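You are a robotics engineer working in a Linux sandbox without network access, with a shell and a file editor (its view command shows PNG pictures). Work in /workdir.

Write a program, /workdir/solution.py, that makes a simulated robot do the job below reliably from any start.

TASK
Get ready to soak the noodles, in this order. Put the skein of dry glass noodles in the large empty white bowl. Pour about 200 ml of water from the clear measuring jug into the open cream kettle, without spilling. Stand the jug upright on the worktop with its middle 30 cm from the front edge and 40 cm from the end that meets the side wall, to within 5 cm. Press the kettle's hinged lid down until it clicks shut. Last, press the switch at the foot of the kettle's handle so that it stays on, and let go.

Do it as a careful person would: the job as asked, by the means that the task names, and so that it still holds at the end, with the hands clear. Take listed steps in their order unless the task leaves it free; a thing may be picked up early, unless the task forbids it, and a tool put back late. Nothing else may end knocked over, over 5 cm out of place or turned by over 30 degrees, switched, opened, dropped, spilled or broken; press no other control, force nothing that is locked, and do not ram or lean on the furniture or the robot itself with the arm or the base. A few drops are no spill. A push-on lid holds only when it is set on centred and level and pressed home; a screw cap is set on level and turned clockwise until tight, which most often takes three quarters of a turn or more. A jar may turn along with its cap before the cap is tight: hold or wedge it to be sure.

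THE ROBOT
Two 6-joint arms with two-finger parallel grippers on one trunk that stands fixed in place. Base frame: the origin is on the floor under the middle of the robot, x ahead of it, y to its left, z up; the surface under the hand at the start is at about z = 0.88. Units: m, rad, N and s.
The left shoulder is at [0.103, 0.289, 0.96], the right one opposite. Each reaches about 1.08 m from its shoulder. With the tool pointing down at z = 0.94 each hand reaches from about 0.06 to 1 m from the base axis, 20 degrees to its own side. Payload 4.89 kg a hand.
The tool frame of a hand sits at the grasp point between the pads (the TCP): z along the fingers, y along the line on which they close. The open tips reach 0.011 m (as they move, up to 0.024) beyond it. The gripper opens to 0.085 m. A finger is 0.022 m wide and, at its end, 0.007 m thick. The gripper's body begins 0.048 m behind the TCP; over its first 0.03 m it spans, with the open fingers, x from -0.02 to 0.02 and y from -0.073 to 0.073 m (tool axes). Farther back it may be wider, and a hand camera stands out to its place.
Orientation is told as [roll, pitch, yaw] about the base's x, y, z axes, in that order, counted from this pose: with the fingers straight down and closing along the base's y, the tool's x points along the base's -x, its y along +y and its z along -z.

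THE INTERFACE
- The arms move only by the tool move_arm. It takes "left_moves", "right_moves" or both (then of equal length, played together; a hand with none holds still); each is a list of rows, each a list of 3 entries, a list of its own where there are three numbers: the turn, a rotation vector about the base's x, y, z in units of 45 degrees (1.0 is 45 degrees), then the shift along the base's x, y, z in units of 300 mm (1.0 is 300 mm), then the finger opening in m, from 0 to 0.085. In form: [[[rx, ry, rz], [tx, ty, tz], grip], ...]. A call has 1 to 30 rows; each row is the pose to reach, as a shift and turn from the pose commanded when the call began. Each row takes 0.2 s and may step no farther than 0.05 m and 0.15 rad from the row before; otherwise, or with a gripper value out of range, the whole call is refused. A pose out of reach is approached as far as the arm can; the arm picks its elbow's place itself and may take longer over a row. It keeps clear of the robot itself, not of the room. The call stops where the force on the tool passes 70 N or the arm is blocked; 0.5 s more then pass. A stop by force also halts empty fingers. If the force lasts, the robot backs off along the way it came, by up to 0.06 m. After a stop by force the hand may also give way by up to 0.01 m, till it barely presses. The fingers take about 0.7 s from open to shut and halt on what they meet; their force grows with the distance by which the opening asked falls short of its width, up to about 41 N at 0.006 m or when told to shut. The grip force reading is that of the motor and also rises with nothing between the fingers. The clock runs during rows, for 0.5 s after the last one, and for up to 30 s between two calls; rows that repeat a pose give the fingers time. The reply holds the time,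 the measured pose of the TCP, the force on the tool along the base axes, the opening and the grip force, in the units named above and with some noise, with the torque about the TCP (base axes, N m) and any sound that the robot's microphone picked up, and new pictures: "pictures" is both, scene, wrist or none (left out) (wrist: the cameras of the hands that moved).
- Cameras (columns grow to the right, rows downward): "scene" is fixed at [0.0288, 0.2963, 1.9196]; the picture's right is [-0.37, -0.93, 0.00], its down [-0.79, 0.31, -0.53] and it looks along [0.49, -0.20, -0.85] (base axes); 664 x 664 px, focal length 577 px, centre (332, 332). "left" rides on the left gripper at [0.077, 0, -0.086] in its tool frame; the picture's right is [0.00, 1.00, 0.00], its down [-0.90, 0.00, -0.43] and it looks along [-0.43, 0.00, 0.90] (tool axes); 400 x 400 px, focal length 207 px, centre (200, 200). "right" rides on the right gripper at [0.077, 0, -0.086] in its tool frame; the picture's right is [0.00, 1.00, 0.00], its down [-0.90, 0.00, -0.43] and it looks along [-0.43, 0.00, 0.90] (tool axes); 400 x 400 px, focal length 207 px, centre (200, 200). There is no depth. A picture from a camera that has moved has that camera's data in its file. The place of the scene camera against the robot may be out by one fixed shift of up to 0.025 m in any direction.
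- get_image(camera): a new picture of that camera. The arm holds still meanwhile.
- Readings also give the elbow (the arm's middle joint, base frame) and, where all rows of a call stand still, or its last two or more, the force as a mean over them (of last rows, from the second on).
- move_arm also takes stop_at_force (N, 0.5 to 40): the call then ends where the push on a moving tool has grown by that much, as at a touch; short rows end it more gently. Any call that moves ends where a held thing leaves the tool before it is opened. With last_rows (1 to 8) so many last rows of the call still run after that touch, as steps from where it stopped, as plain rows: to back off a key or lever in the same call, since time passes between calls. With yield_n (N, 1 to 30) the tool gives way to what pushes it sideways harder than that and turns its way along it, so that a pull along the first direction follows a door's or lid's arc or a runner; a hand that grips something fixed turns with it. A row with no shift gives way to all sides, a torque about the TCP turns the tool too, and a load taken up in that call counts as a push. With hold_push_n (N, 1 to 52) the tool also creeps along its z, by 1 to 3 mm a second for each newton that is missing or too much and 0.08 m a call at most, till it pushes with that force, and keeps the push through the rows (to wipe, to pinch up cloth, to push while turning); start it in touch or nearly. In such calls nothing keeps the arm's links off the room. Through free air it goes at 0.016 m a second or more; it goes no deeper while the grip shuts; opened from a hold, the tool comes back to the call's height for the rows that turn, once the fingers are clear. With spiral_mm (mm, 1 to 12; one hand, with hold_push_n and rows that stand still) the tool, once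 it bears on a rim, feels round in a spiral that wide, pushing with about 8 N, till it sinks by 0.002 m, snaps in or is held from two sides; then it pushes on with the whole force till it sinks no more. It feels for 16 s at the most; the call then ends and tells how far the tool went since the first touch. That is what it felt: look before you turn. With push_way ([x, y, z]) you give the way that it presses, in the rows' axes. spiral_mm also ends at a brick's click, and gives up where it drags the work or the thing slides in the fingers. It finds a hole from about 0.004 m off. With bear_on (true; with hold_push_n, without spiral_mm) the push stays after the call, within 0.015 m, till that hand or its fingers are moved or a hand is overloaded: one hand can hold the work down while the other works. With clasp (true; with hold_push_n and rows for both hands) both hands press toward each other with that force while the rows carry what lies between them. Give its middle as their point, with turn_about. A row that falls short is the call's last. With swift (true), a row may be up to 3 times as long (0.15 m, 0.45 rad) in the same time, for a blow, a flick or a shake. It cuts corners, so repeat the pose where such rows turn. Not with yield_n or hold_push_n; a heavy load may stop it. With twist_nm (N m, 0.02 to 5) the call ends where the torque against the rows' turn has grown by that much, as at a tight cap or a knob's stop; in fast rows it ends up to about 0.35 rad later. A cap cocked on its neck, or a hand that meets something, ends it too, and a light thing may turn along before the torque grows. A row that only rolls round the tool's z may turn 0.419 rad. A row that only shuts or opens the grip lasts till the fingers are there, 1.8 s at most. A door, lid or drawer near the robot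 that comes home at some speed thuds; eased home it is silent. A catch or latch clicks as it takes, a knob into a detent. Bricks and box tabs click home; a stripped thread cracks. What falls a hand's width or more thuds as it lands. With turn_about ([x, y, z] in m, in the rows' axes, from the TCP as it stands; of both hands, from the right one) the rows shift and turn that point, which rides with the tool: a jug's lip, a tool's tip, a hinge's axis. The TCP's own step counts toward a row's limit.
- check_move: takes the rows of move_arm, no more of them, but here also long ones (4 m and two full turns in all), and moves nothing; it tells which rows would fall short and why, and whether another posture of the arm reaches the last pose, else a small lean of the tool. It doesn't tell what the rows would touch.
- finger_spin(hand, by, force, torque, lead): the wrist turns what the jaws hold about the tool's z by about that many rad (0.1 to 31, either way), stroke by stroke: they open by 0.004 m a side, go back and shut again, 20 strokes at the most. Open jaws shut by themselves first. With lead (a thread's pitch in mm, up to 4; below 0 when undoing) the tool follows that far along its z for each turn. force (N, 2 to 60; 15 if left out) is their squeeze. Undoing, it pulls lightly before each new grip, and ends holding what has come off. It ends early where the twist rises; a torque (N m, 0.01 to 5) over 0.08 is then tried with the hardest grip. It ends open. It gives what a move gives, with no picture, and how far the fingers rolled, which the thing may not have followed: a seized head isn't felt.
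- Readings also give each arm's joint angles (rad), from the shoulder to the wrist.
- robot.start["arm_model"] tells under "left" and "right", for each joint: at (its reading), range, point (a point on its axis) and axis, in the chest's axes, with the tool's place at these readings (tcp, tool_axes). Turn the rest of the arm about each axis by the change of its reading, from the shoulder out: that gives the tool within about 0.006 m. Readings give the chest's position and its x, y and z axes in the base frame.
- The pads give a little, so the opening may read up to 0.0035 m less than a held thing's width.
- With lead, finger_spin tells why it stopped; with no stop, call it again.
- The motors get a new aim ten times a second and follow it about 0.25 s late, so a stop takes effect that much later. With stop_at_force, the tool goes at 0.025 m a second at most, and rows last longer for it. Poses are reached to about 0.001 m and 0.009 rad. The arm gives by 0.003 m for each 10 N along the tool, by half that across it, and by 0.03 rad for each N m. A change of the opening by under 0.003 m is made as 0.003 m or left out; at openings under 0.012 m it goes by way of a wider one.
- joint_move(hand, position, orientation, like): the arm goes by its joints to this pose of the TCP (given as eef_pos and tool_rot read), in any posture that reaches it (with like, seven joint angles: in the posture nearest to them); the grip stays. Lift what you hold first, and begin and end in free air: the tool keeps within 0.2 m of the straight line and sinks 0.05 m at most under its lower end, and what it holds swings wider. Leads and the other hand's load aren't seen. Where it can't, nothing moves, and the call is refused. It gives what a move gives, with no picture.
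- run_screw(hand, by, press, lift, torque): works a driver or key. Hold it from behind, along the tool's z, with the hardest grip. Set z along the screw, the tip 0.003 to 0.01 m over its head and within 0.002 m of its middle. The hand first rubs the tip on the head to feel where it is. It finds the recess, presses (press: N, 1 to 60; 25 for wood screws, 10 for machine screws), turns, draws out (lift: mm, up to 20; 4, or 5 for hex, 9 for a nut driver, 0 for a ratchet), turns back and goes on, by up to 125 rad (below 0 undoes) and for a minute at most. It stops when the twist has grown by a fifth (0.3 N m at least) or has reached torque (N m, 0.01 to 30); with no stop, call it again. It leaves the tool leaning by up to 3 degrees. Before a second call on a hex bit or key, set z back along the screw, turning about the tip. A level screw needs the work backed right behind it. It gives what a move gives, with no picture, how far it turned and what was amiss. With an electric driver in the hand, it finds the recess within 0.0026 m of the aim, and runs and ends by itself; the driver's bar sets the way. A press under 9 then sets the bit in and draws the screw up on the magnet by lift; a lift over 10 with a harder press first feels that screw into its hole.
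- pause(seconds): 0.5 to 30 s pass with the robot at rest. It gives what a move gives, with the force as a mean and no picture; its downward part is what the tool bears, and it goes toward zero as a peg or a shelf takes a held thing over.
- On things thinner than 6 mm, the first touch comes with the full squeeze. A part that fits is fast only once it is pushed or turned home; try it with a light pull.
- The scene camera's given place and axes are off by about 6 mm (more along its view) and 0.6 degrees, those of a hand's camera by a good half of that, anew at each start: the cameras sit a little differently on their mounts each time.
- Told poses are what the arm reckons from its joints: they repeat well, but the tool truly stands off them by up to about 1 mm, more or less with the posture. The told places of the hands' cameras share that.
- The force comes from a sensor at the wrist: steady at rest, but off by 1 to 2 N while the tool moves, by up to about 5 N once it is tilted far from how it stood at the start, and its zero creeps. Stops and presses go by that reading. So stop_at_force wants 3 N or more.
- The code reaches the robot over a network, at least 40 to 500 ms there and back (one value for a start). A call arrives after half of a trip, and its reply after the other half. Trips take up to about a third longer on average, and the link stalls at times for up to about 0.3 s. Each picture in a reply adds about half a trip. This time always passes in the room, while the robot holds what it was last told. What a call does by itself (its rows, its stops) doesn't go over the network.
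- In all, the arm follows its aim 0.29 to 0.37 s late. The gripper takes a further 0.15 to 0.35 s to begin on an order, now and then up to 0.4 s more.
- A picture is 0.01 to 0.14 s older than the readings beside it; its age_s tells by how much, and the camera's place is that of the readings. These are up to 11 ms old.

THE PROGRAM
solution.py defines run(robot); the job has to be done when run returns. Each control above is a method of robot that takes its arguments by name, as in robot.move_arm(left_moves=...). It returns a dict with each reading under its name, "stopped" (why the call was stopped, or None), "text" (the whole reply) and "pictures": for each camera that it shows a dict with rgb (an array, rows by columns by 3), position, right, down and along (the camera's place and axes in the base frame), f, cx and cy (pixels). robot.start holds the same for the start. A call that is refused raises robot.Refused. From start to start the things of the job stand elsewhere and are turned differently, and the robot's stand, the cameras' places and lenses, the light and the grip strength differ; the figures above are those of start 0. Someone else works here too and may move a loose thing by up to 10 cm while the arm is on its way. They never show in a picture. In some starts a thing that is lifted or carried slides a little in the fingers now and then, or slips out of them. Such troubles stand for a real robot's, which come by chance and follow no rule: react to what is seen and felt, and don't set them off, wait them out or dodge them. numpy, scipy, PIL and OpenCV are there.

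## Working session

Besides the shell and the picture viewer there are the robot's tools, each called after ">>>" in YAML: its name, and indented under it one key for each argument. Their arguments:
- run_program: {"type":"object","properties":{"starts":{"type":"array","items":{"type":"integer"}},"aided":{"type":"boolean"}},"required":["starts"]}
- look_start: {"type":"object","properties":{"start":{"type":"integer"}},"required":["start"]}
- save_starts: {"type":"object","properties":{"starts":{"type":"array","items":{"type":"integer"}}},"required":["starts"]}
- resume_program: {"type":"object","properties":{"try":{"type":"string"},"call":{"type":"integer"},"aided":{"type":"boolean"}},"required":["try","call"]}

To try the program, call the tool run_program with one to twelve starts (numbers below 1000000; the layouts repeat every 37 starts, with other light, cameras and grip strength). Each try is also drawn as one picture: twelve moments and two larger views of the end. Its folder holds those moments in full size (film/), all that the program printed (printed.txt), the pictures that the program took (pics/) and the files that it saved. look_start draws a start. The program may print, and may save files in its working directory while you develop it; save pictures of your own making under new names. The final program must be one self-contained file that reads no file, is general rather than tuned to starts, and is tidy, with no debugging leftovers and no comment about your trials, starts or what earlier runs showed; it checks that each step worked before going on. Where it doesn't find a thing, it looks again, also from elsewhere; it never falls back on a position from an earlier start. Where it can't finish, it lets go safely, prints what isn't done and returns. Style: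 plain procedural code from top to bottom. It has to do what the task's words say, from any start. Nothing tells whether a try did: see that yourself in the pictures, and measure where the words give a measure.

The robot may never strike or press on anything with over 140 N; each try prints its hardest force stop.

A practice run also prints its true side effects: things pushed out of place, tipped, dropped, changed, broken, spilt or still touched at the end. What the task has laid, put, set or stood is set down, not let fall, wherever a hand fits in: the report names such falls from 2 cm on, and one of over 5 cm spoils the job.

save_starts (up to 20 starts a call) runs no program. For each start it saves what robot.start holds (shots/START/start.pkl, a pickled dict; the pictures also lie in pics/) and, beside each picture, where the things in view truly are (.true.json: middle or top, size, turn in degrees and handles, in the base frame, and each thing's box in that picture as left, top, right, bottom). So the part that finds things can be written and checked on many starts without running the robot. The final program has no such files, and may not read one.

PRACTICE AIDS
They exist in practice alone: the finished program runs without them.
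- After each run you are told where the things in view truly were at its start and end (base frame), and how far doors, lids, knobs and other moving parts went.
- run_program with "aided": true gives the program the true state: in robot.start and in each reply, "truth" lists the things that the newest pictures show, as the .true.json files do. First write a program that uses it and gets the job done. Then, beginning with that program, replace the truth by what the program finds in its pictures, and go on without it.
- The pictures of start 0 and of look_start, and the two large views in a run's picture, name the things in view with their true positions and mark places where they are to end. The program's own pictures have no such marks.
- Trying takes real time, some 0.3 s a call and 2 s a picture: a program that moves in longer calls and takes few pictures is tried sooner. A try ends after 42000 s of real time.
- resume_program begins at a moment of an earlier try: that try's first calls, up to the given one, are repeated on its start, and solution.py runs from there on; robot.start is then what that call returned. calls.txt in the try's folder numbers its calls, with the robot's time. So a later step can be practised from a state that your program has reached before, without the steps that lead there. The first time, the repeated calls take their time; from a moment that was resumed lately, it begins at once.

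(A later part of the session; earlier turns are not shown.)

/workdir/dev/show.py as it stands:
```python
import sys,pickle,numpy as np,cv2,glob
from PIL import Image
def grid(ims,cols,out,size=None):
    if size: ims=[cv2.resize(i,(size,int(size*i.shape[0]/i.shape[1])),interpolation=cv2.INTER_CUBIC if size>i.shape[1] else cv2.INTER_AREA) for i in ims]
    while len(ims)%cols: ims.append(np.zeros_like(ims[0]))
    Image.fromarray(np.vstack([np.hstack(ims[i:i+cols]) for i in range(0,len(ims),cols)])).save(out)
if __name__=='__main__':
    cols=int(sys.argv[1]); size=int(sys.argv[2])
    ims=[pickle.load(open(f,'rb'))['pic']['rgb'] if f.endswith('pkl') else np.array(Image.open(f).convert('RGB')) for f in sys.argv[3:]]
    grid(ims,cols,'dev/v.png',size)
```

```bash
cd /workdir && cat src/b_see.py && cat src/c_find.py
```

```text
# ---------------------------------------------------------------- pictures

def study(picture, mount=(0.0, 0.0, 0.0, 0.0), grip=0.085):
    """A hand camera's picture with its edge maps; mount is the camera's shift and roll on its seat."""
    axes = np.column_stack([picture["right"], picture["down"], picture["along"]])
    light = np.log(picture["rgb"].astype(np.float32) + 12.0)
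    smooth = cv2.GaussianBlur(light, (0, 0), 0.9)
    across, down = (cv2.Scharr(smooth, cv2.CV_32F, x, 1 - x) / 32 for x in (1, 0))
    energy = (across ** 2 + down ** 2).mean(axis=2)
    floor = 3 * np.percentile(energy[:220], 30) + 1e-5
    # Edge directions as doubled angles: both sides of a thin line agree and a jumble cancels out.
    edges = np.dstack([(across ** 2 - down ** 2).mean(axis=2), 2 * (across * down).mean(axis=2)])
    edges /= (cv2.GaussianBlur(energy, (0, 0), 2.5) + floor)[..., None]
    row, column = np.indices(energy.shape)
    aside = np.abs(column - picture["cx"]) - 900 * grip
    fingers = (row > 218 + 0.7 * np.maximum(0, aside - 25)) & (aside > -14 + 0.3 * np.clip(row - 262, 0, 50))
    return {"eye": np.array(picture["position"]) + axes @ mount[:3], "axes": axes @ turn(UP, mount[3]),
            "f": picture["f"], "centre": np.array([picture["cx"], picture["cy"]]) - 0.5,
            "rgb": picture["rgb"], "light": smooth,  # DEV
            "bright": smooth.mean(axis=2), "pink": smooth[..., 0] - smooth[..., 1],
            "cool": smooth[..., 1:].mean(axis=2) - smooth[..., 0],
            "rough": np.minimum(np.log1p(cv2.GaussianBlur(energy, (0, 0), 1.2) / floor), 3.0),
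            "seen": (~fingers & (row < 335)).astype(np.float32),
            "edges": {blur: cv2.GaussianBlur(edges, (0, 0), blur) for blur in (0.3, 1.2, 2.5)}}


def pixels(view, points):
    local = (points - view["eye"]).astype(np.float32) @ view["axes"].astype(np.float32)
    return view["f"] * local[..., :2] / np.maximum(local[..., 2:], 1e-3) + view["centre"].astype(np.float32)


def sample(image, where):
    """Values of an image at pixel places (candidates by points by 2); zero off the image."""
    where = np.clip(where, -9, 999).astype(np.float32)
    return np.concatenate([cv2.remap(image, where[i:i + 30000], None, cv2.INTER_LINEAR)
                           for i in range(0, len(where), 30000)])


def ring(radius, height, count=32, first=0.0, last=360.0, narrow=1.0):
    """Strokes (middle and a point just ahead) along a level circle or oval."""
    angles = np.radians(first + (last - first) * (np.arange(count) + 0.5) / count)[:, None] + [0.0, 0.01]
    return np.stack([radius * np.cos(angles), narrow * radius * np.sin(angles), height + 0 * angles], axis=-1)


def line(start, end, count=8):
    """Strokes along a straight line."""
    shares = ((np.arange(count) + 0.5) / count)[:, None] + [0.0, 0.01]
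    return np.asarray(start, float) + shares[..., None] * (np.asarray(end, float) - start)


def set_out(points, spots):
    """Points of a thing's own frame, for the thing standing at each of the spots (x, y, yaw)."""
    spots = np.asarray(spots, np.float32).reshape((len(spots),) + (1,) * (points.ndim - 1) + (-1,))
    cos, sin = np.cos(np.radians(spots[..., 2])), np.sin(np.radians(spots[..., 2]))
    x, y, z = np.moveaxis(points.astype(np.float32), -1, 0)
    return np.stack([spots[..., 0] + cos * x - sin * y, spots[..., 1] + sin * x + cos * y,
                     TOP + z + 0 * cos], axis=-1)


def agreement(view, strokes, blur):
    """For each candidate's strokes: the picture's edge strength along them, and the share in sight."""
    ends = pixels(view, strokes)
    way = ends[:, :, 1] - ends[:, :, 0]
    edges, seen = sample(view["edges"][blur], ends[:, :, 0]), sample(view["seen"], ends[:, :, 0])
    x, y = way[..., 0], way[..., 1]
    fit = (edges[..., 0] * (y * y - x * x) - edges[..., 1] * 2 * x * y) / (x * x + y * y + 1e-12)
    return (fit * seen).mean(axis=1), seen.mean(axis=1)


def lattice(*ranges):
    return np.stack(np.meshgrid(*ranges, indexing="ij"), axis=-1).reshape(-1, len(ranges))


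def home_in(score, guess, steps):
    """Climb score(candidates, blur) from a guess, on ever finer grids and ever sharper edges."""
    best = np.array(guess, float)
    offsets = lattice(*[np.arange(-2, 3) * step if step else [0.0] for step in steps])
    for scale, blur in ((1.0, 2.5), (0.5, 1.2), (0.25, 1.2), (0.12, 0.3), (0.05, 0.3)):
        merits = score(best + scale * offsets, blur)
        best = best + scale * offsets[np.argmax(merits)]
    return best, float(merits.max())


def find_mount(picture):
    """How the hand camera sits on its seat, from where it sees the open fingers and the palm."""
    tilt = np.radians(CAMERA_TILT)
    axes = np.array([[0, -np.cos(tilt), -np.sin(tilt)], [1, 0, 0], [0, -np.sin(tilt), np.cos(tilt)]])
    outline = np.concatenate([line(np.multiply(a, (1, side, 1)), np.multiply(b, (1, side, 1)), 6)
                              for side in (-1, 1) for run in HAND_OUTLINE for a, b in zip(run, run[1:])])
    outline = (outline - CAMERA_IN_TOOL) @ axes
    view = study(dict(picture, position=np.zeros(3), right=(1, 0, 0), down=(0, 1, 0), along=(0, 0, 1)))
    view["seen"][:] = 1.0

    def score(mounts, blur):
        rolls = Rotation.from_rotvec(mounts[:, 3:] * UP, degrees=True).as_matrix()
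        return agreement(view, np.einsum("mnsi,mij->mnsj", outline - mounts[:, None, None, :3], rolls), blur)[0]

    span = np.linspace(-0.008, 0.008, 17)
    mounts = lattice(span, span, 1.5 * span[::2], [0.0])
    mount, merit = home_in(score, mounts[np.argmax(score(mounts, 2.5))], (0.0008, 0.0008, 0.0012, 0.3))
    return mount if merit > 1.2 else np.zeros(4)


# ---------------------------------------------------------------- finding things

def facing(view, spots, aside=0.0):
    """The spots, each turned toward the camera and on by an angle."""
    to_eye = view["eye"][:2] - spots[:, :2]
    return np.column_stack([spots[:, :2], np.degrees(np.arctan2(to_eye[:, 1], to_eye[:, 0])) + aside])


def flanks(view, spots, low, high):
    """The two sides of an upright cone, given by two points (radius, height) of its wall."""
    radius = low[0] + (high[0] - low[0]) * (view["eye"][2] - TOP - low[1]) / (high[1] - low[1])
    distance = np.linalg.norm(view["eye"][:2] - spots[:, :2], axis=1) + 1e-6
    aside = np.degrees(np.arccos(np.clip(radius / distance, -1, 1)))
    wall = line((low[0], 0, low[1]), (high[0], 0, high[1]), 10)
    return np.concatenate([set_out(wall, facing(view, spots, side * aside)) for side in (-1, 1)], axis=1)


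def mirrored(*corners, count=4):
    """Strokes along a run of corners and along its mirror image across the thing's x."""
    return np.concatenate([line(np.multiply(a, (1, side, 1)), np.multiply(b, (1, side, 1)), count)
                           for side in (-1, 1) for a, b in zip(corners, corners[1:])])


def middling(view, image, points, share=0.5):
    """For each candidate, the median (or another quantile) of an image over its points."""
    where = np.clip(pixels(view, points), 0, np.array(image.shape[1::-1]) - 1)
    return np.sort(sample(image, where), axis=1)[:, int(share * points.shape[1])]


def pooled(views, judge):
    """One score over several views from judge(view, spots, blur), which gives merit and share in sight."""
    def score(spots, blur):
        merit, sight = np.sum([judge(view, spots, blur) for view in views], axis=0)
        return merit / np.maximum(sight, 0.75)
    return score


def worktop_spots(room, near, step):
    """Spots (x, y, 0) all over the worktop's free front part, or round a place where a thing was."""
    corner = room["corner"]["place"]
    xs, ys = np.arange(0.01, 0.50, step) + corner[0], corner[1] - np.arange(0.03, 1.25, step)
    spots = lattice(xs, ys, [0.0])
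    return spots if near is None else spots[np.linalg.norm(spots[:, :2] - near, axis=1) < 0.15]


def peaks(spots, merits, count, spacing=0.03):
    """The best few spots, no two of them close together."""
    merits, chosen = merits.copy(), []
    for _ in range(count):
        chosen.append(spots[np.argmax(merits)])
        merits[np.linalg.norm(spots[:, :2] - chosen[-1][:2], axis=1) < spacing] = -np.inf
    return chosen


def best_of(fits, least, name):
    spot, merit = max(fits, key=lambda fit: fit[1])
    FITS[name] = sorted(fits, key=lambda fit: -fit[1])  # DEV
    return {"place": spot[:2], "yaw": float(wrap(spot[2])), "merit": merit} if merit > least else None


def find_corner(views):
    """Where the worktop's front edge meets the side wall; yaw is the way into the worktop."""
    def front(view, spots, blur):
        fit, sight = agreement(view, set_out(line((0, -0.35, 0), (0, 0.45, 0), 60), spots), blur)
        bright = [middling(view, view["bright"], set_out(line((x, -0.35, 0), (x, 0.45, 0), 20)[:, 0], spots))
                  for x in (0.015, -0.015)]
        return fit * np.clip(bright[0] - bright[1], 0, 1), sight

    spots = lattice(np.arange(0.1, 0.6, 0.004), [0.0], np.arange(-10, 10.1, 1.0))
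    score = pooled(views, front)
    edge, merit = home_in(score, spots[np.argmax(score(spots, 2.5))], (0.003, 0, 0.5))
    if merit < 0.8:
        return None
    ahead, left = along(edge[2])[:2], along(edge[2] + 90)[:2]

    def side(view, spots, blur):
        fit, sight = agreement(view, set_out(line((0.01, 0, 0), (0.40, 0, 0), 60), spots), blur)
        before, after = (agreement(view, set_out(line((0, y, 0), (0, y + 0.06, 0)), spots), blur)[0]
                         for y in (-0.065, 0.005))
        return fit + 0.4 * sight * (before - after), sight

    places = edge[:2] + np.arange(0.3, 1.0, 0.001)[:, None] * left
    spots = np.column_stack([places, np.full(len(places), edge[2])])
    merits = pooled(views, side)(spots, 1.2)
    return best_of([(s, merits[np.argmin(abs(spots - s).sum(1))]) for s in peaks(spots, merits, 3, 0.02)], 0.5, "corner")


def find_bowl(views, room, near=None):
    """A round rim of the bowl's size, whiter within than the worktop round it."""
    rim = ring(BOWL_RADIUS, BOWL_HEIGHT, 40)
    within, without = ring(0.08, BOWL_HEIGHT, 16)[:, 0], ring(0.11, BOWL_HEIGHT, 16)[:, 0]

    def judge(view, spots, blur):
        fit, sight = agreement(view, set_out(rim, spots), blur)
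        inner, outer = (middling(view, view["bright"], set_out(p, spots), 0.4) for p in (within, without))
        return fit * np.clip((inner - outer + 0.1) / 0.15, 0, 1), sight

    score, spots = pooled(views, judge), worktop_spots(room, near, 0.006)
    starts = peaks(spots, score(spots, 2.5), 3)
    return best_of([home_in(score, spot, (0.003, 0.003, 0)) for spot in starts], 1.0, "bowl")


def find_skein(views, room, near=None, height=0.0):
    """An oval of strands that run round it, coloured like the smooth ground about it."""
    outlines = ring(0.0485, height + 0.017, 40, narrow=0.55), ring(0.029, height + 0.022, 24, narrow=0.28)
    slit = line((-0.022, 0, height + 0.02), (0.022, 0, height + 0.02), 10)[:, 0]
    disc = np.concatenate([ring(r, height + 0.02, 10)[:, 0] for r in (0.008, 0.016, 0.024)])
    beyond = ring(0.068, height + 0.015, 20)[:, 0]
    body = np.concatenate([ring(r, height + 0.024, 16, narrow=n)[:, 0] for r, n in ((0.037, 0.44), (0.044, 0.52))])
    ground = ring(0.066, height + 0.015, 24, narrow=0.68)[:, 0]

    def pale(view, spots, inner, outer):
        """1 where a patch has one colour, much the same as the ground's, down to 0 where it hasn't."""
        inner, outer = set_out(inner, spots), set_out(outer, spots)
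        cool, bright = (np.sort(sample(view[key], pixels(view, inner)), axis=1) for key in ("cool", "bright"))
        middle = inner.shape[1] // 2
        odd = np.max([(cool[:, -3] - cool[:, 2]) / 0.12, (bright[:, -3] - bright[:, 4]) / 0.9,
                      np.abs(cool[:, middle] - middling(view, view["cool"], outer)) / 0.10,
                      (np.percentile(view["bright"][:220], 60) - bright[:, middle]) / 1.2], axis=0)
        return np.clip(2.5 - 2 * odd, 0, 1)

    def roughly(view, spots, blur):
        inner = middling(view, view["rough"], set_out(disc, spots), 0.25)
        outer = middling(view, view["rough"], set_out(beyond, spots), 0.6)
        sight = sample(view["seen"], pixels(view, set_out(disc, spots))).mean(axis=1)
        return sight * (np.minimum(inner, 2.0) - outer) * pale(view, spots, disc, beyond), sight

    def judge(view, spots, blur):
        (outside, sight), (inside, _) = (agreement(view, set_out(strokes, spots), blur) for strokes in outlines)
        rough = [np.minimum(sample(view["rough"], pixels(view, set_out(p, spots))), 1.5).mean(axis=1)
                 for p in (body, ground)]
        shade = [middling(view, view["bright"], set_out(p, spots)) for p in (body, slit)]
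        merit = np.sqrt(np.maximum(outside, 0) * np.maximum(inside, 0))
        merit += sight * (0.5 * (rough[0] - rough[1]) + np.clip(2 * (shade[0] - shade[1]), -0.3, 0.3))
        return merit * pale(view, spots, body, ground), sight

    score, spots = pooled(views, judge), worktop_spots(room, near, 0.006)
    fits = []
    for spot in peaks(spots, pooled(views, roughly)(spots, None), 5):
        close = spot + lattice(np.arange(-4, 5) * 0.004, np.arange(-4, 5) * 0.004, np.arange(0, 180, 12))
        fits.append(home_in(score, close[np.argmax(score(close, 1.2))], (0.002, 0.002, 4)))
    return best_of(fits, 1.2, "skein")


def water_rings(spots, levels, count=48):
    """The edge of the water in a jug at each spot, for a level of its own."""
    radii = WATER_RADIUS + JUG_TAPER * levels
    strokes = ring(1.0, 0.0, count) * radii[:, None, None, None]
    return strokes + np.column_stack([spots[:, :2], TOP + levels])[:, None, None]


def find_jug(views, room, near=None, level=0.036):
    """A disc of blue-green water under a clear rim; yaw is the way that the handle points."""
    disc, beyond = ring(0.032, level, 12)[:, 0], ring(0.085, level, 16)[:, 0]
    rim = ring(JUG_RIM, JUG_HEIGHT, 40, -140, 140)
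    spout = mirrored((-0.046, 0.038, JUG_HEIGHT), (-0.070, 0.006, 0.142), count=6)
    handle = np.concatenate([mirrored((0.064, 0.011, 0.134), (0.088, 0.011, 0.133), count=6),
                             mirrored((0.096, 0.011, 0.125), (0.094, 0.011, 0.03), count=8),
                             line((0.100, -0.009, 0.12), (0.100, 0.009, 0.12), 4)])

    def tint(view, spots):
        inner, outer = (middling(view, view["cool"], set_out(p, spots)) for p in (disc, beyond))
        dull = middling(view, view["bright"], set_out(disc, spots)) - np.median(view["bright"][:220])
        return np.clip((inner - outer) / 0.08, 0, 1) * (dull > -0.8)

    def body(view, spots, blur):
        water, sight = agreement(view, water_rings(spots, spots[:, 3]), blur)
        glass = np.concatenate([set_out(ring(JUG_RIM, JUG_HEIGHT, 30), spots),
                                flanks(view, spots, (JUG_FOOT + 0.001, 0.01), (JUG_RIM - 0.001, 0.13))], axis=1)
        return (water + agreement(view, glass, blur)[0]) / 2 * tint(view, spots), sight

    def ends(view, spots, blur):
        fit, sight = agreement(view, set_out(handle, spots), blur)
        return fit + 0.5 * agreement(view, set_out(spout, spots), blur)[0], sight

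    def whole(view, spots, blur):
        water, sight = agreement(view, water_rings(spots, spots[:, 3]), blur)
        glass = agreement(view, set_out(rim, spots), blur)[0]
        return (water + glass + 0.5 * ends(view, spots, blur)[0]) / 2.5, sight

    spots = worktop_spots(room, near, 0.005)
    spots = np.column_stack([spots, np.full(len(spots), level)])
    score = pooled(views, body)
    fits = [home_in(score, spot, (0.002, 0.002, 0, 0.005)) for spot in peaks(spots, score(spots, 2.5), 3)]
    if not best_of(fits, 0.6, "jug"):
        return None
    turns = max(fits, key=lambda fit: fit[1])[0] + lattice([0], [0], np.arange(0, 360, 2), [0])
    merits = pooled(views, ends)(turns, 1.2)
    YAWS[:] = [turns[:, 2], merits]  # DEV
    spot, merit = home_in(pooled(views, whole), turns[np.argmax(merits)], (0.0007, 0.0007, 1.0, 0.001))
    return {"place": spot[:2], "yaw": float(wrap(spot[2])), "level": spot[3], "merit": merit}


def find_level(view, jug):
    """The jug's place and water level in a low side view; the edge of its floor is the reference."""
    floor = ring(WATER_RADIUS, JUG_FLOOR, 24, -55, 55)

    def glass(spots, blur):
        sides = flanks(view, spots, (JUG_FOOT + 0.001, 0.005), (JUG_FOOT + 0.006, 0.08))
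        return (agreement(view, set_out(floor, facing(view, spots)), blur)[0] + agreement(view, sides, blur)[0]) / 2

    def water(spots, blur):
        # The tint ends at the surface's far edge.
        far = facing(view, spots, 180.0)
        below, above = (middling(view, view["cool"], set_out(ring(WATER_RADIUS, rise, 9, -40, 40)[:, 0], far)
                                 + np.outer(spots[:, 3], UP)[:, None]) for rise in (-0.003, 0.005))
        return agreement(view, water_rings(spots, spots[:, 3]), blur)[0] + np.clip(5 * (below - above), -0.3, 0.3)

    def score(spots, blur):
        return (glass(spots, blur) + water(spots, blur)) / 2

    span = np.arange(-5, 6) * 0.0015
    spots = np.append(jug["place"], [0, 0]) + lattice(span, span, [0], np.arange(0.004, 0.075, 0.001))
    spot, merit = home_in(score, spots[np.argmax(score(spots, 1.2))], (0.0005, 0.0005, 0, 0.0005))
    FITS["level"] = [(spot, merit), glass(spot[None], 0.3), water(spot[None], 0.3)]  # DEV
    return dict(jug, place=spot[:2], level=spot[3], merit=merit) if merit > 1.0 else None


def millilitres(level):
    radii = WATER_RADIUS + JUG_TAPER * np.array([JUG_FLOOR, level])
    return 1e6 * np.pi * (radii[1] ** 3 - radii[0] ** 3) / (3 * JUG_TAPER)


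def bowl_holds_skein(view, bowl):
    """Whether the middle of the bowl shows the skein's strands rather than smooth china."""
    middle = np.concatenate([ring(radius, 0.05, 24)[:, 0] for radius in np.arange(0.006, 0.05, 0.004)])
    rough = sample(view["rough"], pixels(view, set_out(middle, [np.append(bowl["place"], 0)])))
    FITS["inbowl"] = np.mean(rough > 1.0), np.mean(rough)  # DEV
    return np.mean(rough > 1.0) > 0.4


def kettle_wall(bearing, height):
    return (0.0835 - 0.101 * height) * along(bearing) + UP * height


def find_kettle(views, room, near=None):
    """A pale tapered body on a black base; yaw is the way that the handle points."""
    feet = np.concatenate([ring(0.091, 0.002, 20, -70, 70), ring(0.0808, 0.0317, 20, -70, 70)])
    black, cream = ring(0.087, 0.016, 10, -60, 60)[:, 0], ring(0.078, 0.048, 10, -60, 60)[:, 0]
    window = [kettle_wall(*corner) for corner in ((-111, 0.050), (-111, 0.160), (-92, 0.160), (-92, 0.050))]
    paddle = mirrored((0.103, 0.012, 0.037), (0.1266, 0.012, 0.037), (0.1266, 0.0, 0.037), count=3)
    parts = np.concatenate([line(a, b) for a, b in zip(window, np.roll(window, 1, axis=0))] + [
        paddle @ turn(UP, -SWITCH_BEARING), line((0.117, 0, 0.08), (0.111, 0, 0.17)),
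        line((0.140, 0, 0.08), (0.136, 0, 0.17)), mirrored((-0.045, 0.031, 0.209), (-0.074, 0.004, 0.211))])
    trim = [line(*ends)[:, 0] for ends in (
        (kettle_wall(-96, 0.07), kettle_wall(-96, 0.15)), ((0.128, 0, 0.08), (0.125, 0, 0.15)),
        [radius * along(SWITCH_BEARING) + UP * 0.037 for radius in (0.105, 0.122)])]

    def body(view, spots, blur):
        turned = facing(view, spots)
        outline = np.concatenate([set_out(feet, turned), flanks(view, spots, (0.0795, 0.04), (0.0643, 0.19)),
                                  set_out(ring(0.0545, 0.209, 20), turned)], axis=1)
        fit, sight = agreement(view, outline, blur)
        dark, pale = (middling(view, view["bright"], set_out(p, turned)) for p in (black, cream))
        return fit * np.clip((pale - dark) / 0.7, 0, 1), sight

    def whole(view, spots, blur):
        fit, sight = body(view, spots, blur)
        pale = middling(view, view["bright"], set_out(cream, facing(view, spots)))
        dark = np.mean([np.clip(pale - middling(view, view["bright"], set_out(p, spots)), 0, 1) for p in trim], axis=0)
        return (fit + dark * agreement(view, set_out(parts, spots), blur)[0]) / 2, sight

    corner = room["corner"]["place"]
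    spots = lattice(corner[0] + np.arange(0.1, 0.85, 0.007), corner[1] - np.arange(0.08, 1.0, 0.007), [0.0])
    if near is not None:
        spots = spots[np.linalg.norm(spots[:, :2] - near, axis=1) < 0.15]
    fits = []
    for spot in peaks(spots, pooled(views, body)(spots, 2.5), 2):
        turns = home_in(pooled(views, body), spot, (0.003, 0.003, 0))[0] + lattice([0], [0], np.arange(0, 360, 2))
        score = pooled(views, whole)
        fits.append(home_in(score, turns[np.argmax(score(turns, 1.2))], (0.001, 0.001, 1.0)))
    return best_of(fits, 0.7, "kettle")


def lamp_is_lit(view, paddle):
    """Whether a spot on the black switch outshines the worktop."""
    points = paddle + lattice(*[np.arange(-0.008, 0.0081, 0.001)] * 2, [-0.01])
    FITS["lamp"] = sample(view["bright"], pixels(view, points[None])).max() - np.median(view["bright"][:220])  # DEV
    return sample(view["bright"], pixels(view, points[None])).max() > np.median(view["bright"][:220]) + 0.2
FITS, YAWS = {}, []  # DEV
```

```bash
cd /workdir && cat src/c_job0.py && cat src/dev_log.py && cat src/b_truth.py && cat dev/lib.py
```

```text
# ---------------------------------------------------------------- planning

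def gap_to_cone(points, place, foot, rim, height, hollow=False):
    """Distance from points to an upright tapered vessel."""
    out = np.hypot(points[:, 0] - place[0], points[:, 1] - place[1])
    level = points[:, 2] - TOP
    share = ((out - foot) * (rim - foot) + level * height) / ((rim - foot) ** 2 + height ** 2)
    share = np.clip(share, 0.0, 1.0)
    gap = np.hypot(out - foot - share * (rim - foot), level - share * height)
    inside = out < foot + share * (rim - foot)
    return gap if hollow else np.where(inside, np.where(level > height, level - height, -gap), gap)


def wall_gap(room, points):
    return (at(room["corner"]["place"]) - points) @ along(room["corner"]["yaw"] + 90.0)


def room_to_spare(bot, hand, point, axes, room, in_bowl=False):
    """The least of the margins to the arm's limits, the wall, the jug and the bowl at a pose."""
    spare, forearm_end, wrist = posture(bot, hand, point, axes)
    balls, radii = point + HAND_BALLS[:, :3] @ axes.T, HAND_BALLS[:, 3]
    jug, bowl = room["jug"], room["bowl"]
    handle = at(jug["place"]) + 0.085 * along(jug["yaw"])
    spout = at(jug["place"]) - 0.045 * along(jug["yaw"])
    gaps = [gap_to_cone(balls, jug["place"], JUG_FOOT, JUG_RIM, JUG_HEIGHT),
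            gap_to_cone(balls, handle, 0.018, 0.018, JUG_HEIGHT),
            gap_to_cone(balls, spout, 0.005, 0.028, JUG_HEIGHT),
            gap_to_cone(balls, bowl["place"], BOWL_FOOT, BOWL_RADIUS, BOWL_HEIGHT, in_bowl),
            wall_gap(room, balls)]
    return min((np.min(gaps, axis=0) - radii)[2 if in_bowl else 0:].min(), spare / 2,
               wall_gap(room, forearm_end) - 0.07, (WRIST_TURN - abs(wrist)) / 500)


def plan_pick(bot, hand, room):
    """Tool axes for taking the skein across its width, leaning only where that makes room."""
    point = at(room["skein"]["place"], 0.024)
    best = None
    for flip in (0, 180):
        for lean in (0, -12, 12, -24, 24):
            for tilt in (0, -8, 8, -16, 16):
                axes = aim(room["skein"]["yaw"] + flip, 90 + lean) @ turn([1, 0, 0], tilt)
                spare = min(room_to_spare(bot, hand, point - back * axes[:, 2], axes, room)
                            for back in (0.0, 0.05, 0.12))
                wrist = posture(bot, hand, point, axes)[2]
                merit = min(spare, 0.025) - 0.0003 * abs(lean) - 0.0007 * abs(tilt) - 0.00002 * abs(wrist)
                if best is None or merit > best[0]:
                    best = merit, spare, axes
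    return best


def plan_drop(bot, hand, room, held):
    """Tool axes for laying the skein in the bowl; held are the axes with which it was taken."""
    point = at(room["bowl"]["place"], 0.05)
    outward = along(bearing_of(point - arm_base(bot, hand)) - 90.0)
    best = None
    for lean in (0, 12, 24):
        for spin in range(-180, 180, 15):
            axes = turn(outward, lean) @ turn(UP, spin) @ held
            spare = min(room_to_spare(bot, hand, point + UP * lift, axes, room, True) for lift in (0.0, 0.13))
            wrist = posture(bot, hand, point, axes)[2]
            merit = min(spare, 0.012) - 0.0003 * lean - 0.00002 * abs(wrist)
            if best is None or merit > best[0]:
                best = merit, spare, axes
    return best


# ---------------------------------------------------------------- the steps

def survey(bot, room):
    for hand in ("left", "right"):
        record(bot, bot["robot"].start, hand, "start")
    park(bot, "right")
    pictures = []
    for y in (0.30, 0.0):
        go(bot, "left", [0.47, y, 1.27], aim(0))
        pictures.append(picture(bot, "left", "survey"))
    picture(bot, "scene", "scene")
    room["corner"] = find_corner(pictures)
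    room["skein"], room["bowl"], room["jug"] = find_skein(pictures), find_bowl(pictures), find_jug(pictures)
    room["kettle"] = find_kettle(pictures)


def noodles_into_bowl(bot, room):
    far = {h: max(apart(arm_base(bot, h), room[n]["place"]) for n in ("skein", "bowl")) for h in ("left", "right")}
    hand = min(far, key=far.get)
    if hand == "right":
        park(bot, "left")
    _, spare, axes = plan_pick(bot, hand, room)
    print("pick", hand, far, spare, axes[:, 2])
    bot["grip"][hand] = 0.085
    point = at(room["skein"]["place"], 0.024)
    go(bot, hand, point - 0.19 * axes[:, 2], axes)
    room["skein"] = find_skein([picture(bot, hand, "skeinhigh")])
    for _ in range(3):
        _, spare, axes = plan_pick(bot, hand, room)
        point = at(room["skein"]["place"], 0.024)
        if apart(point - 0.19 * axes[:, 2], pose(bot, hand)[0]) > 0.01:
            rise(bot, hand, 0.2)
            go(bot, hand, point - 0.19 * axes[:, 2], axes)
        go(bot, hand, point - 0.08 * axes[:, 2], axes)
        old, room["skein"] = room["skein"], find_skein([picture(bot, hand, "skeinlow")])
        if apart(old["place"], room["skein"]["place"]) < 0.004:
            break
    bot["grip"][hand] = 0.076
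    go(bot, hand, point - 0.045 * axes[:, 2], axes)
    move(bot, hand, point, axes, stop_at_force=6)
    picture(bot, hand, "skeindown")
    set_grip(bot, hand, 0.051)
    go(bot, hand, point - 0.05 * axes[:, 2], axes, step=0.02)
    picture(bot, hand, "skeinheld")
    go(bot, hand, point - 0.19 * axes[:, 2], axes, step=0.02)
    for _ in range(2):
        _, spare, drop = plan_drop(bot, hand, room, axes)
        print("drop", spare, drop[:, 2])
        go(bot, hand, at(room["bowl"]["place"], 0.2), drop, step=0.025)
        old, room["bowl"] = room["bowl"], find_bowl([picture(bot, hand, "bowlhigh")])
        if apart(old["place"], room["bowl"]["place"]) < 0.004:
            break
    go(bot, hand, at(room["bowl"]["place"], 0.115), drop, step=0.02)
    picture(bot, hand, "bowllow")
    move(bot, hand, at(room["bowl"]["place"], 0.045), drop, stop_at_force=3)
    set_grip(bot, hand, 0.068)
    rise(bot, hand, 0.2)
    picture(bot, hand, "inbowl")
    if hand == "right":
        park(bot, "right")


def kettle_view(bot, kettle, back, side, height, pitch):
    camera = at(kettle["place"], height) + np.array([-back, side, 0])
    axes = aim(bearing_of(at(kettle["place"]) - camera), pitch)
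    go(bot, "left", camera - axes @ CAMERA_IN_TOOL, axes)
    return picture(bot, "left", "kettle")


def jug_view(bot, jug):
    bot["grip"]["left"] = 0.085
    rise(bot, "left", 0.28)
    go(bot, "left", at(jug["place"], 0.29) + 0.03 * along(0), aim(0))
    return picture(bot, "left", "jugtop")


def level_view(bot, jug, tag):
    axes = aim(jug["yaw"] - 90, 62)
    camera = at(jug["place"], 0.2) - 0.17 * along(jug["yaw"] - 90) + 0.02 * along(jug["yaw"])
    bot["grip"]["left"] = 0.085
    go(bot, "left", camera - axes @ CAMERA_IN_TOOL, axes)
    picture(bot, "left", tag)
    axes = aim(jug["yaw"] - 90, 40)
    camera = at(jug["place"], 0.10) - 0.215 * along(jug["yaw"] - 90) + 0.02 * along(jug["yaw"])
    go(bot, "left", camera - axes @ CAMERA_IN_TOOL, axes)
    picture(bot, "left", tag + "low")


def goal_place(room):
    corner = room["corner"]
    return (at(corner["place"]) + GOAL_FROM_FRONT * along(corner["yaw"]) - GOAL_FROM_WALL * along(corner["yaw"] + 90))[:2]


def turn_jug(bot, room):
    jug = room["jug"]
    goal = goal_place(room)
    spots = [np.array([x, y]) for x in np.arange(0.54, goal[0] + 0.011, 0.01) for y in np.arange(0.10, 0.26, 0.01)]
    spots += [np.array([x, y]) for x in (0.50, 0.52) for y in np.arange(0.10, 0.26, 0.01)]
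    spot = min(spots, key=lambda s: 0.1 * apart(s, jug["place"]) + 3 * max(0, 0.075 - apart(s + [0, 0.007], goal)) + 5 * max(0, 0.24 - apart(s, room["bowl"]["place"])) + 0.5 * max(0, 0.54 - s[0]))
    print("spot", spot)
    def tool(place, yaw, flip):
        return at(place, 0.115) + 0.092 * along(yaw), aim(yaw + flip)
    best = None
    for flip in (0, 180):
        for spin in (wrap(90 - jug["yaw"]), wrap(90 - jug["yaw"]) - 360 * np.sign(wrap(90 - jug["yaw"]))):
            first = wrap(jug["yaw"] + flip - arm_bearing(bot, "left", *tool(jug["place"], jug["yaw"], flip)))
            last = first + spin + arm_bearing(bot, "left", *tool(jug["place"], jug["yaw"], flip)) - arm_bearing(bot, "left", *tool(spot, 90, flip))
            cost = abs(spin) + 60 * (flip > 0) + 1000 * (max(abs(first), abs(last)) > WRIST_TURN)
            if best is None or cost < best[0]:
                best = cost, flip, spin
    _, flip, spin = best
    print("turn", best)
    point, axes = tool(jug["place"], jug["yaw"], flip)
    bot["grip"]["left"] = 0.06
    go(bot, "left", point + UP * 0.11, axes)
    old, jug = jug, find_jug([picture(bot, "left", "jughandle")])
    room["jug"] = jug
    if apart(old["place"], jug["place"]) > 0.004:
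        return turn_jug(bot, room)
    go(bot, "left", point + UP * 0.055, axes)
    move(bot, "left", point, axes, stop_at_force=5)
    set_grip(bot, "left", 0)
    count = int(max(abs(spin) / 4, apart(spot, jug["place"]) / 0.008, 4) * 1.3)
    poses = []
    for s in (1 - np.cos(np.pi * np.arange(count + 1) / count)) / 2:
        p, a = tool(jug["place"] + s * (spot - jug["place"]), jug["yaw"] + s * spin, flip)
        poses.append((p + UP * 0.003, a))
    follow(bot, "left", poses + [tool(spot, 90, flip)])
    set_grip(bot, "left", 0.06)
    rise(bot, "left", 0.225)
    room["jug"] = find_jug([picture(bot, "left", "jugturned")])


GRIP_AXES = aim(-90, 30)
GRIP_POINT = np.array([JUG_BAR, 0, 0.085]) - 0.011 * GRIP_AXES[:, 2]


def holding(origin, axes):
    return origin + axes @ GRIP_POINT, axes @ GRIP_AXES


def take_jug(bot, room):
    jug = room["jug"]
    point, axes = holding(at(jug["place"]), turn(UP, jug["yaw"]))
    out = along(jug["yaw"])
    bot["grip"]["left"] = 0.032
    go(bot, "left", point - 0.07 * axes[:, 2] + 0.012 * out + 0.01 * UP, axes)
    go(bot, "left", point - 0.05 * axes[:, 2] + 0.004 * out, axes)
    tare = weigh(bot)
    picture(bot, "left", "jugside")
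    move(bot, "left", point + 0.004 * out, axes, stop_at_force=6)
    bot["grip"]["left"] = 0.022
    move(bot, "left", point, axes)
    set_grip(bot, "left", 0)
    picture(bot, "left", "juggripped")
    go(bot, "left", point + UP * 0.03, axes, step=0.008, gentle=True)
    weight = weigh(bot) - tare
    picture(bot, "left", "juglifted")
    print("WATER", (weight / 9.81 - JUG_KG) * 1000)
    return (weight / 9.81 - JUG_KG) * 1000, tare, weight


def pouring(place, heading, tilt):
    axes = turn(UP, heading + 180) @ turn([0, 1, 0], -tilt)
    height = np.interp(tilt, [0, 30, 40, 50, 60, 70, 80], [0.16, 0.095, 0.075, 0.058, 0.044, 0.033, 0.027])
    lip = at(place, KETTLE_RIM + height) - 0.015 * along(heading)
    return holding(lip - axes @ JUG_LIP, axes)


def pour(bot, room, water, tare, weight):
    kettle = room["kettle"]
    heading = kettle["yaw"] - 3
    first = np.interp(-water, -np.array(KEEPS_ML), KEEPS_TILT)
    last = np.interp(POUR_ML - water, -np.array(KEEPS_ML), KEEPS_TILT)
    ready = first - 12
    print("tilts", ready, first, last)
    near = kettle["place"] + np.array([-0.22, -0.14])
    go(bot, "left", at(pose(bot, "left")[0], 0.30), step=0.015, gentle=True)
    go(bot, "left", *pouring(near, heading, 0), step=0.015, swing=2.5, gentle=True)
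    picture(bot, "left", "carry")
    way = [pouring(near + s * np.array([0.02, 0.10]), heading, s * ready) for s in (1 - np.cos(np.pi * np.arange(1, 31) / 30)) / 2]
    follow(bot, "left", way)
    go(bot, "left", *pouring(kettle["place"], heading, ready), step=0.012, gentle=True)
    before = weigh(bot)
    picture(bot, "left", "ready")
    picture(bot, "scene", "readyscene")
    follow(bot, "left", [pouring(kettle["place"], heading, t) for t in np.linspace(ready, last, int((last - ready) / 0.45) + 1)[1:]])
    bot["reply"] = bot["robot"].pause(seconds=4)
    picture(bot, "scene", "pourscene")
    follow(bot, "left", [pouring(kettle["place"], heading, t) for t in np.linspace(last, ready, int((last - ready) / 1.2) + 1)[1:]])
    after = weigh(bot)
    picture(bot, "left", "poured")
    go(bot, "left", *way[-1], step=0.015, gentle=True)
    follow(bot, "left", way[::-1] + [pouring(near, heading, 0)])
    goal = goal_place(room)
    point, axes = holding(at(goal) - 0.007 * along(90), turn(UP, 90))
    go(bot, "left", at(point, 0.30), axes, step=0.02, swing=3, gentle=True)
    go(bot, "left", point + UP * 0.03, axes, step=0.02, gentle=True)
    left = weigh(bot)
    picture(bot, "left", "jugback")
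    move(bot, "left", point - UP * 0.008, axes, stop_at_force=4)
    set_grip(bot, "left", 0.022)
    bot["grip"]["left"] = 0.03
    shift(bot, "left", 0.004 * along(90))
    shift(bot, "left", -0.05 * axes[:, 2] + 0.003 * along(90), step=0.012)
    tare2 = weigh(bot)
    print("RESULT water %.0f last %.1f poured tilted %.0f upright %.0f rest %.0f" % (water, last, (before - after) / 0.00981, (weight - left + tare2) / 0.00981, ((left - tare2) / 9.81 - JUG_KG) * 1000))
    shift(bot, "left", -0.05 * axes[:, 2] + 0.01 * along(90))
    room["jug"] = find_jug([picture(bot, "left", "released")])
    level_view(bot, room["jug"], "levelafter")
    rise(bot, "left", 0.28)
    jug_view(bot, room["jug"])


def press(bot, depth):
    """Push straight down, harder by steps, until there is a click."""
    floor = pose(bot, "left")[0] - UP * depth
    bot["heard"] = ""
    for force in (4, 6, 8, 10, 12):
        arrived = move(bot, "left", floor, step=0.002, stop_at_force=force)
        if "click" in bot["heard"] or arrived:
            break
    return "click" in bot["heard"]


def shut_lid(bot, room):
    kettle = room["kettle"]
    frame = turn(UP, kettle["yaw"])
    axes = aim(kettle["yaw"] + 90, 40)
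    def tool(angle, out, above):
        tip = at(kettle["place"]) + frame @ (LID_HINGE + turn([0, 1, 0], angle) @ np.array([-out, 0, above]))
        return tip - 0.018 * axes[:, 2]
    bot["grip"]["left"] = 0.0
    start = tool(LID_OPEN, 0.105, 0.05)
    go(bot, "left", start - 0.14 * along(kettle["yaw"] + 90), axes)
    go(bot, "left", start, axes)
    follow(bot, "left", [(tool(a, 0.105, 0.02), axes) for a in np.arange(LID_OPEN + 12, 35, -3)], stop_at_force=8)
    go(bot, "left", tool(0, 0.0745, 0.065), axes)
    picture(bot, "left", "lidfell")
    print("LID", press(bot, 0.05))
    shift(bot, "left", UP * 0.04)
    bot["grip"]["left"] = 0.085
    kettle_view(bot, kettle, 0.27, -0.10, 0.30, 60)


def switch_on(bot, room):
    kettle = room["kettle"]
    paddle = at(kettle["place"], SWITCH_HEIGHT) + SWITCH_RADIUS * along(kettle["yaw"] + SWITCH_BEARING)
    axes = aim(kettle["yaw"] + 100, 55)
    bot["grip"]["left"] = 0.0
    above = paddle + UP * 0.03 - FINGERTIP * axes[:, 2]
    go(bot, "left", above - 0.07 * axes[:, 2], axes)
    picture(bot, "left", "switchoff")
    go(bot, "left", above, axes, step=0.015)
    print("SWITCH", press(bot, 0.05))
    move(bot, "left", above, axes)
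    go(bot, "left", above - 0.07 * axes[:, 2], axes)
    picture(bot, "left", "switchon")
    park(bot, "left")


def run(robot):
    bot = {"robot": robot, "reply": robot.start, "grip": {"left": 0.085, "right": 0.085}, "heard": ""}
    room = {}
    try:
        survey(bot, room)
        noodles_into_bowl(bot, room)
        rise(bot, "left", 0.28)
        bot["grip"]["left"] = 0.085
        kettle_view(bot, room["kettle"], 0.27, -0.10, 0.30, 60)
        kettle_view(bot, room["kettle"], 0.25, 0.02, 0.40, 68)
        go(bot, "left", [0.6, 0.25, 1.2], aim(0))
        room["jug"] = find_jug([jug_view(bot, room["jug"])])
        turn_jug(bot, room)
        level_view(bot, room["jug"], "levelbefore")
        room["jug"] = find_jug([])
        pour(bot, room, *take_jug(bot, room))
        shut_lid(bot, room)
        switch_on(bot, room)
    except NotDone as trouble:
        print("Not done:", trouble)

import pickle
DEV = {"n": 0}
def log(bot, hand):
    r = bot["reply"]
    extra = [l[:110] for l in r["text"].split("\n") if not l.startswith(("clock", "left_", "right_", "chest", "pictures", "left joints", "right joints"))]
    print("  t=%.1f" % r["clock"], hand[0], r[hand + "_eef_pos"], r[hand + "_tool_rot"], "F", r[hand + "_force"], "T", r[hand + "_ft_torque"], "w", r[hand + "_grip_width"], r[hand + "_finger_force"], "!! %s" % extra if extra else "")
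def record(bot, reply, camera, tag):
    DEV["n"] += 1
    truth = {x["name"]: x for x in reply.get("truth") or []}
    DEV.setdefault("truth", {}).update(truth)
    DEV["last"] = truth
    pic = dict(reply["pictures"][camera]); rgb = pic.pop("rgb")
    name = "v%02d_%s" % (DEV["n"], tag)
    cv2.imwrite(name + ".png", rgb[..., ::-1])
    pickle.dump(dict(pic=pic, truth=truth, camera=camera, read={k: v for k, v in bot["reply"].items() if k not in ("pictures", "truth", "arm_model")}), open(name + ".pkl", "wb"))
    print(" pic", name, {k[:7]: (v.get("centre"), v.get("yaw"), v.get("tilt")) for k, v in truth.items() if k[:3] in ("ske", "soa", "mea")})

def picture(bot, camera, tag="pic"):
    reply = bot["robot"].get_image(camera=camera)
    record(bot, reply, camera, tag)
    return reply["pictures"][camera]

def find_corner(pictures):
    k = find_kettle(pictures, None)
    return {"place": np.array([k["place"][0] - 0.664, k["place"][1] + 0.253]), "yaw": 0.0}

def find_skein(pictures, near=None, height=0.0):
    t = DEV["truth"]["skein of dry glass noodles"]
    return {"place": np.array(t["centre"][:2]), "yaw": t["yaw"]}

def find_bowl(pictures, near=None):
    return {"place": np.array(DEV["truth"]["soaking bowl"]["centre"][:2]), "yaw": 0.0}

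def find_jug(pictures, near=None):
    t = DEV["truth"]["measuring jug"]
    return {"place": np.array(t["centre"][:2]) - 0.0145 * along(t["yaw"])[:2], "yaw": t["yaw"]}

def find_kettle(pictures, near=None):
    t = DEV["truth"]["kettle"]
    return {"place": np.array(t["centre"][:2]) - 0.0315 * along(t["yaw"])[:2], "yaw": t["yaw"]}
import sys,pickle,glob,os,numpy as np,cv2,time
sys.path.insert(0,'/workdir/dev')
from show import grid
def load(*names):
    g={}
    exec(''.join(open('/workdir/src/'+n+'.py').read() for n in names),g)
    return g
STARTS=[s for s in range(37) if s not in (13,20)]
def start(s):
    st=pickle.load(open(f'/workdir/shots/{s}/start.pkl','rb'))
    import json
    tr={}
    for f in glob.glob(f'/workdir/shots/{s}/pics/*.true.json'):
        tr.update({t['name']:t for t in json.load(open(f))['things']})
    return st,tr
def rec(f):
    f=f[:-4]
    d=pickle.load(open(f+'.pkl','rb')); d['pic']['rgb']=cv2.imread(f+'.png')[...,::-1].copy(); return d
def U(a): return np.array([np.cos(np.radians(a)),np.sin(np.radians(a))])
def true(tr,n):
    t=tr[{'skein':'skein of dry glass noodles','bowl':'soaking bowl','jug':'measuring jug','kettle':'kettle'}[n]]
    off={'jug':0.0145,'kettle':0.0315}.get(n,0)
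    return np.r_[np.array(t['centre'][:2])-off*U(t['yaw']),t['yaw']]
def draw(g,view,strokes,k=3,box=None,col=(255,0,0),gamma=1.0,im=None):
    if im is None:
        im=cv2.resize((255*(view['rgb']/255.)**gamma).astype(np.uint8),None,fx=k,fy=k,interpolation=cv2.INTER_CUBIC)
    if strokes is not None:
        s=np.asarray(strokes).reshape(-1,2,3)
        for p in g['pixels'](view,s[:,0]):
            if abs(p).max()<2000: cv2.circle(im,(int(round(((p[0]+0.5)*k-0.5)*8)),int(round(((p[1]+0.5)*k-0.5)*8))),8,col,-1,cv2.LINE_AA,3)
    if box is not None: im=im[box[1]*k:box[3]*k,box[0]*k:box[2]*k]
    return im
MO=pickle.load(open('/workdir/dev/mo.pkl','rb')) if os.path.exists('/workdir/dev/mo.pkl') else {}
def recview(g,f):
    import re
    s=int(re.search(r'start(\d+)',f).group(1))
    d=pickle.load(open(f[:-4]+'.pkl','rb'))
    if 'rgb' not in d['pic']: d['pic']['rgb']=cv2.imread(f[:-4]+'.png')[...,::-1].copy()
    cam=d.get('camera','left')
    if (s,cam) not in MO:
        f0=sorted(glob.glob(os.path.dirname(f)+'/v0[12]_start.png'))[0 if cam=='left' else 1]
        MO[s,cam]=g['find_mount'](rec(f0)['pic'])
    tr=d['truth']
    if isinstance(tr,dict) and 'things' in tr: tr=tr['things']
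    if isinstance(tr,list): tr={x['name']:x for x in tr}
    return g['study'](d['pic'],MO[s,cam],d['read'][cam+'_grip_width']),tr,d
```

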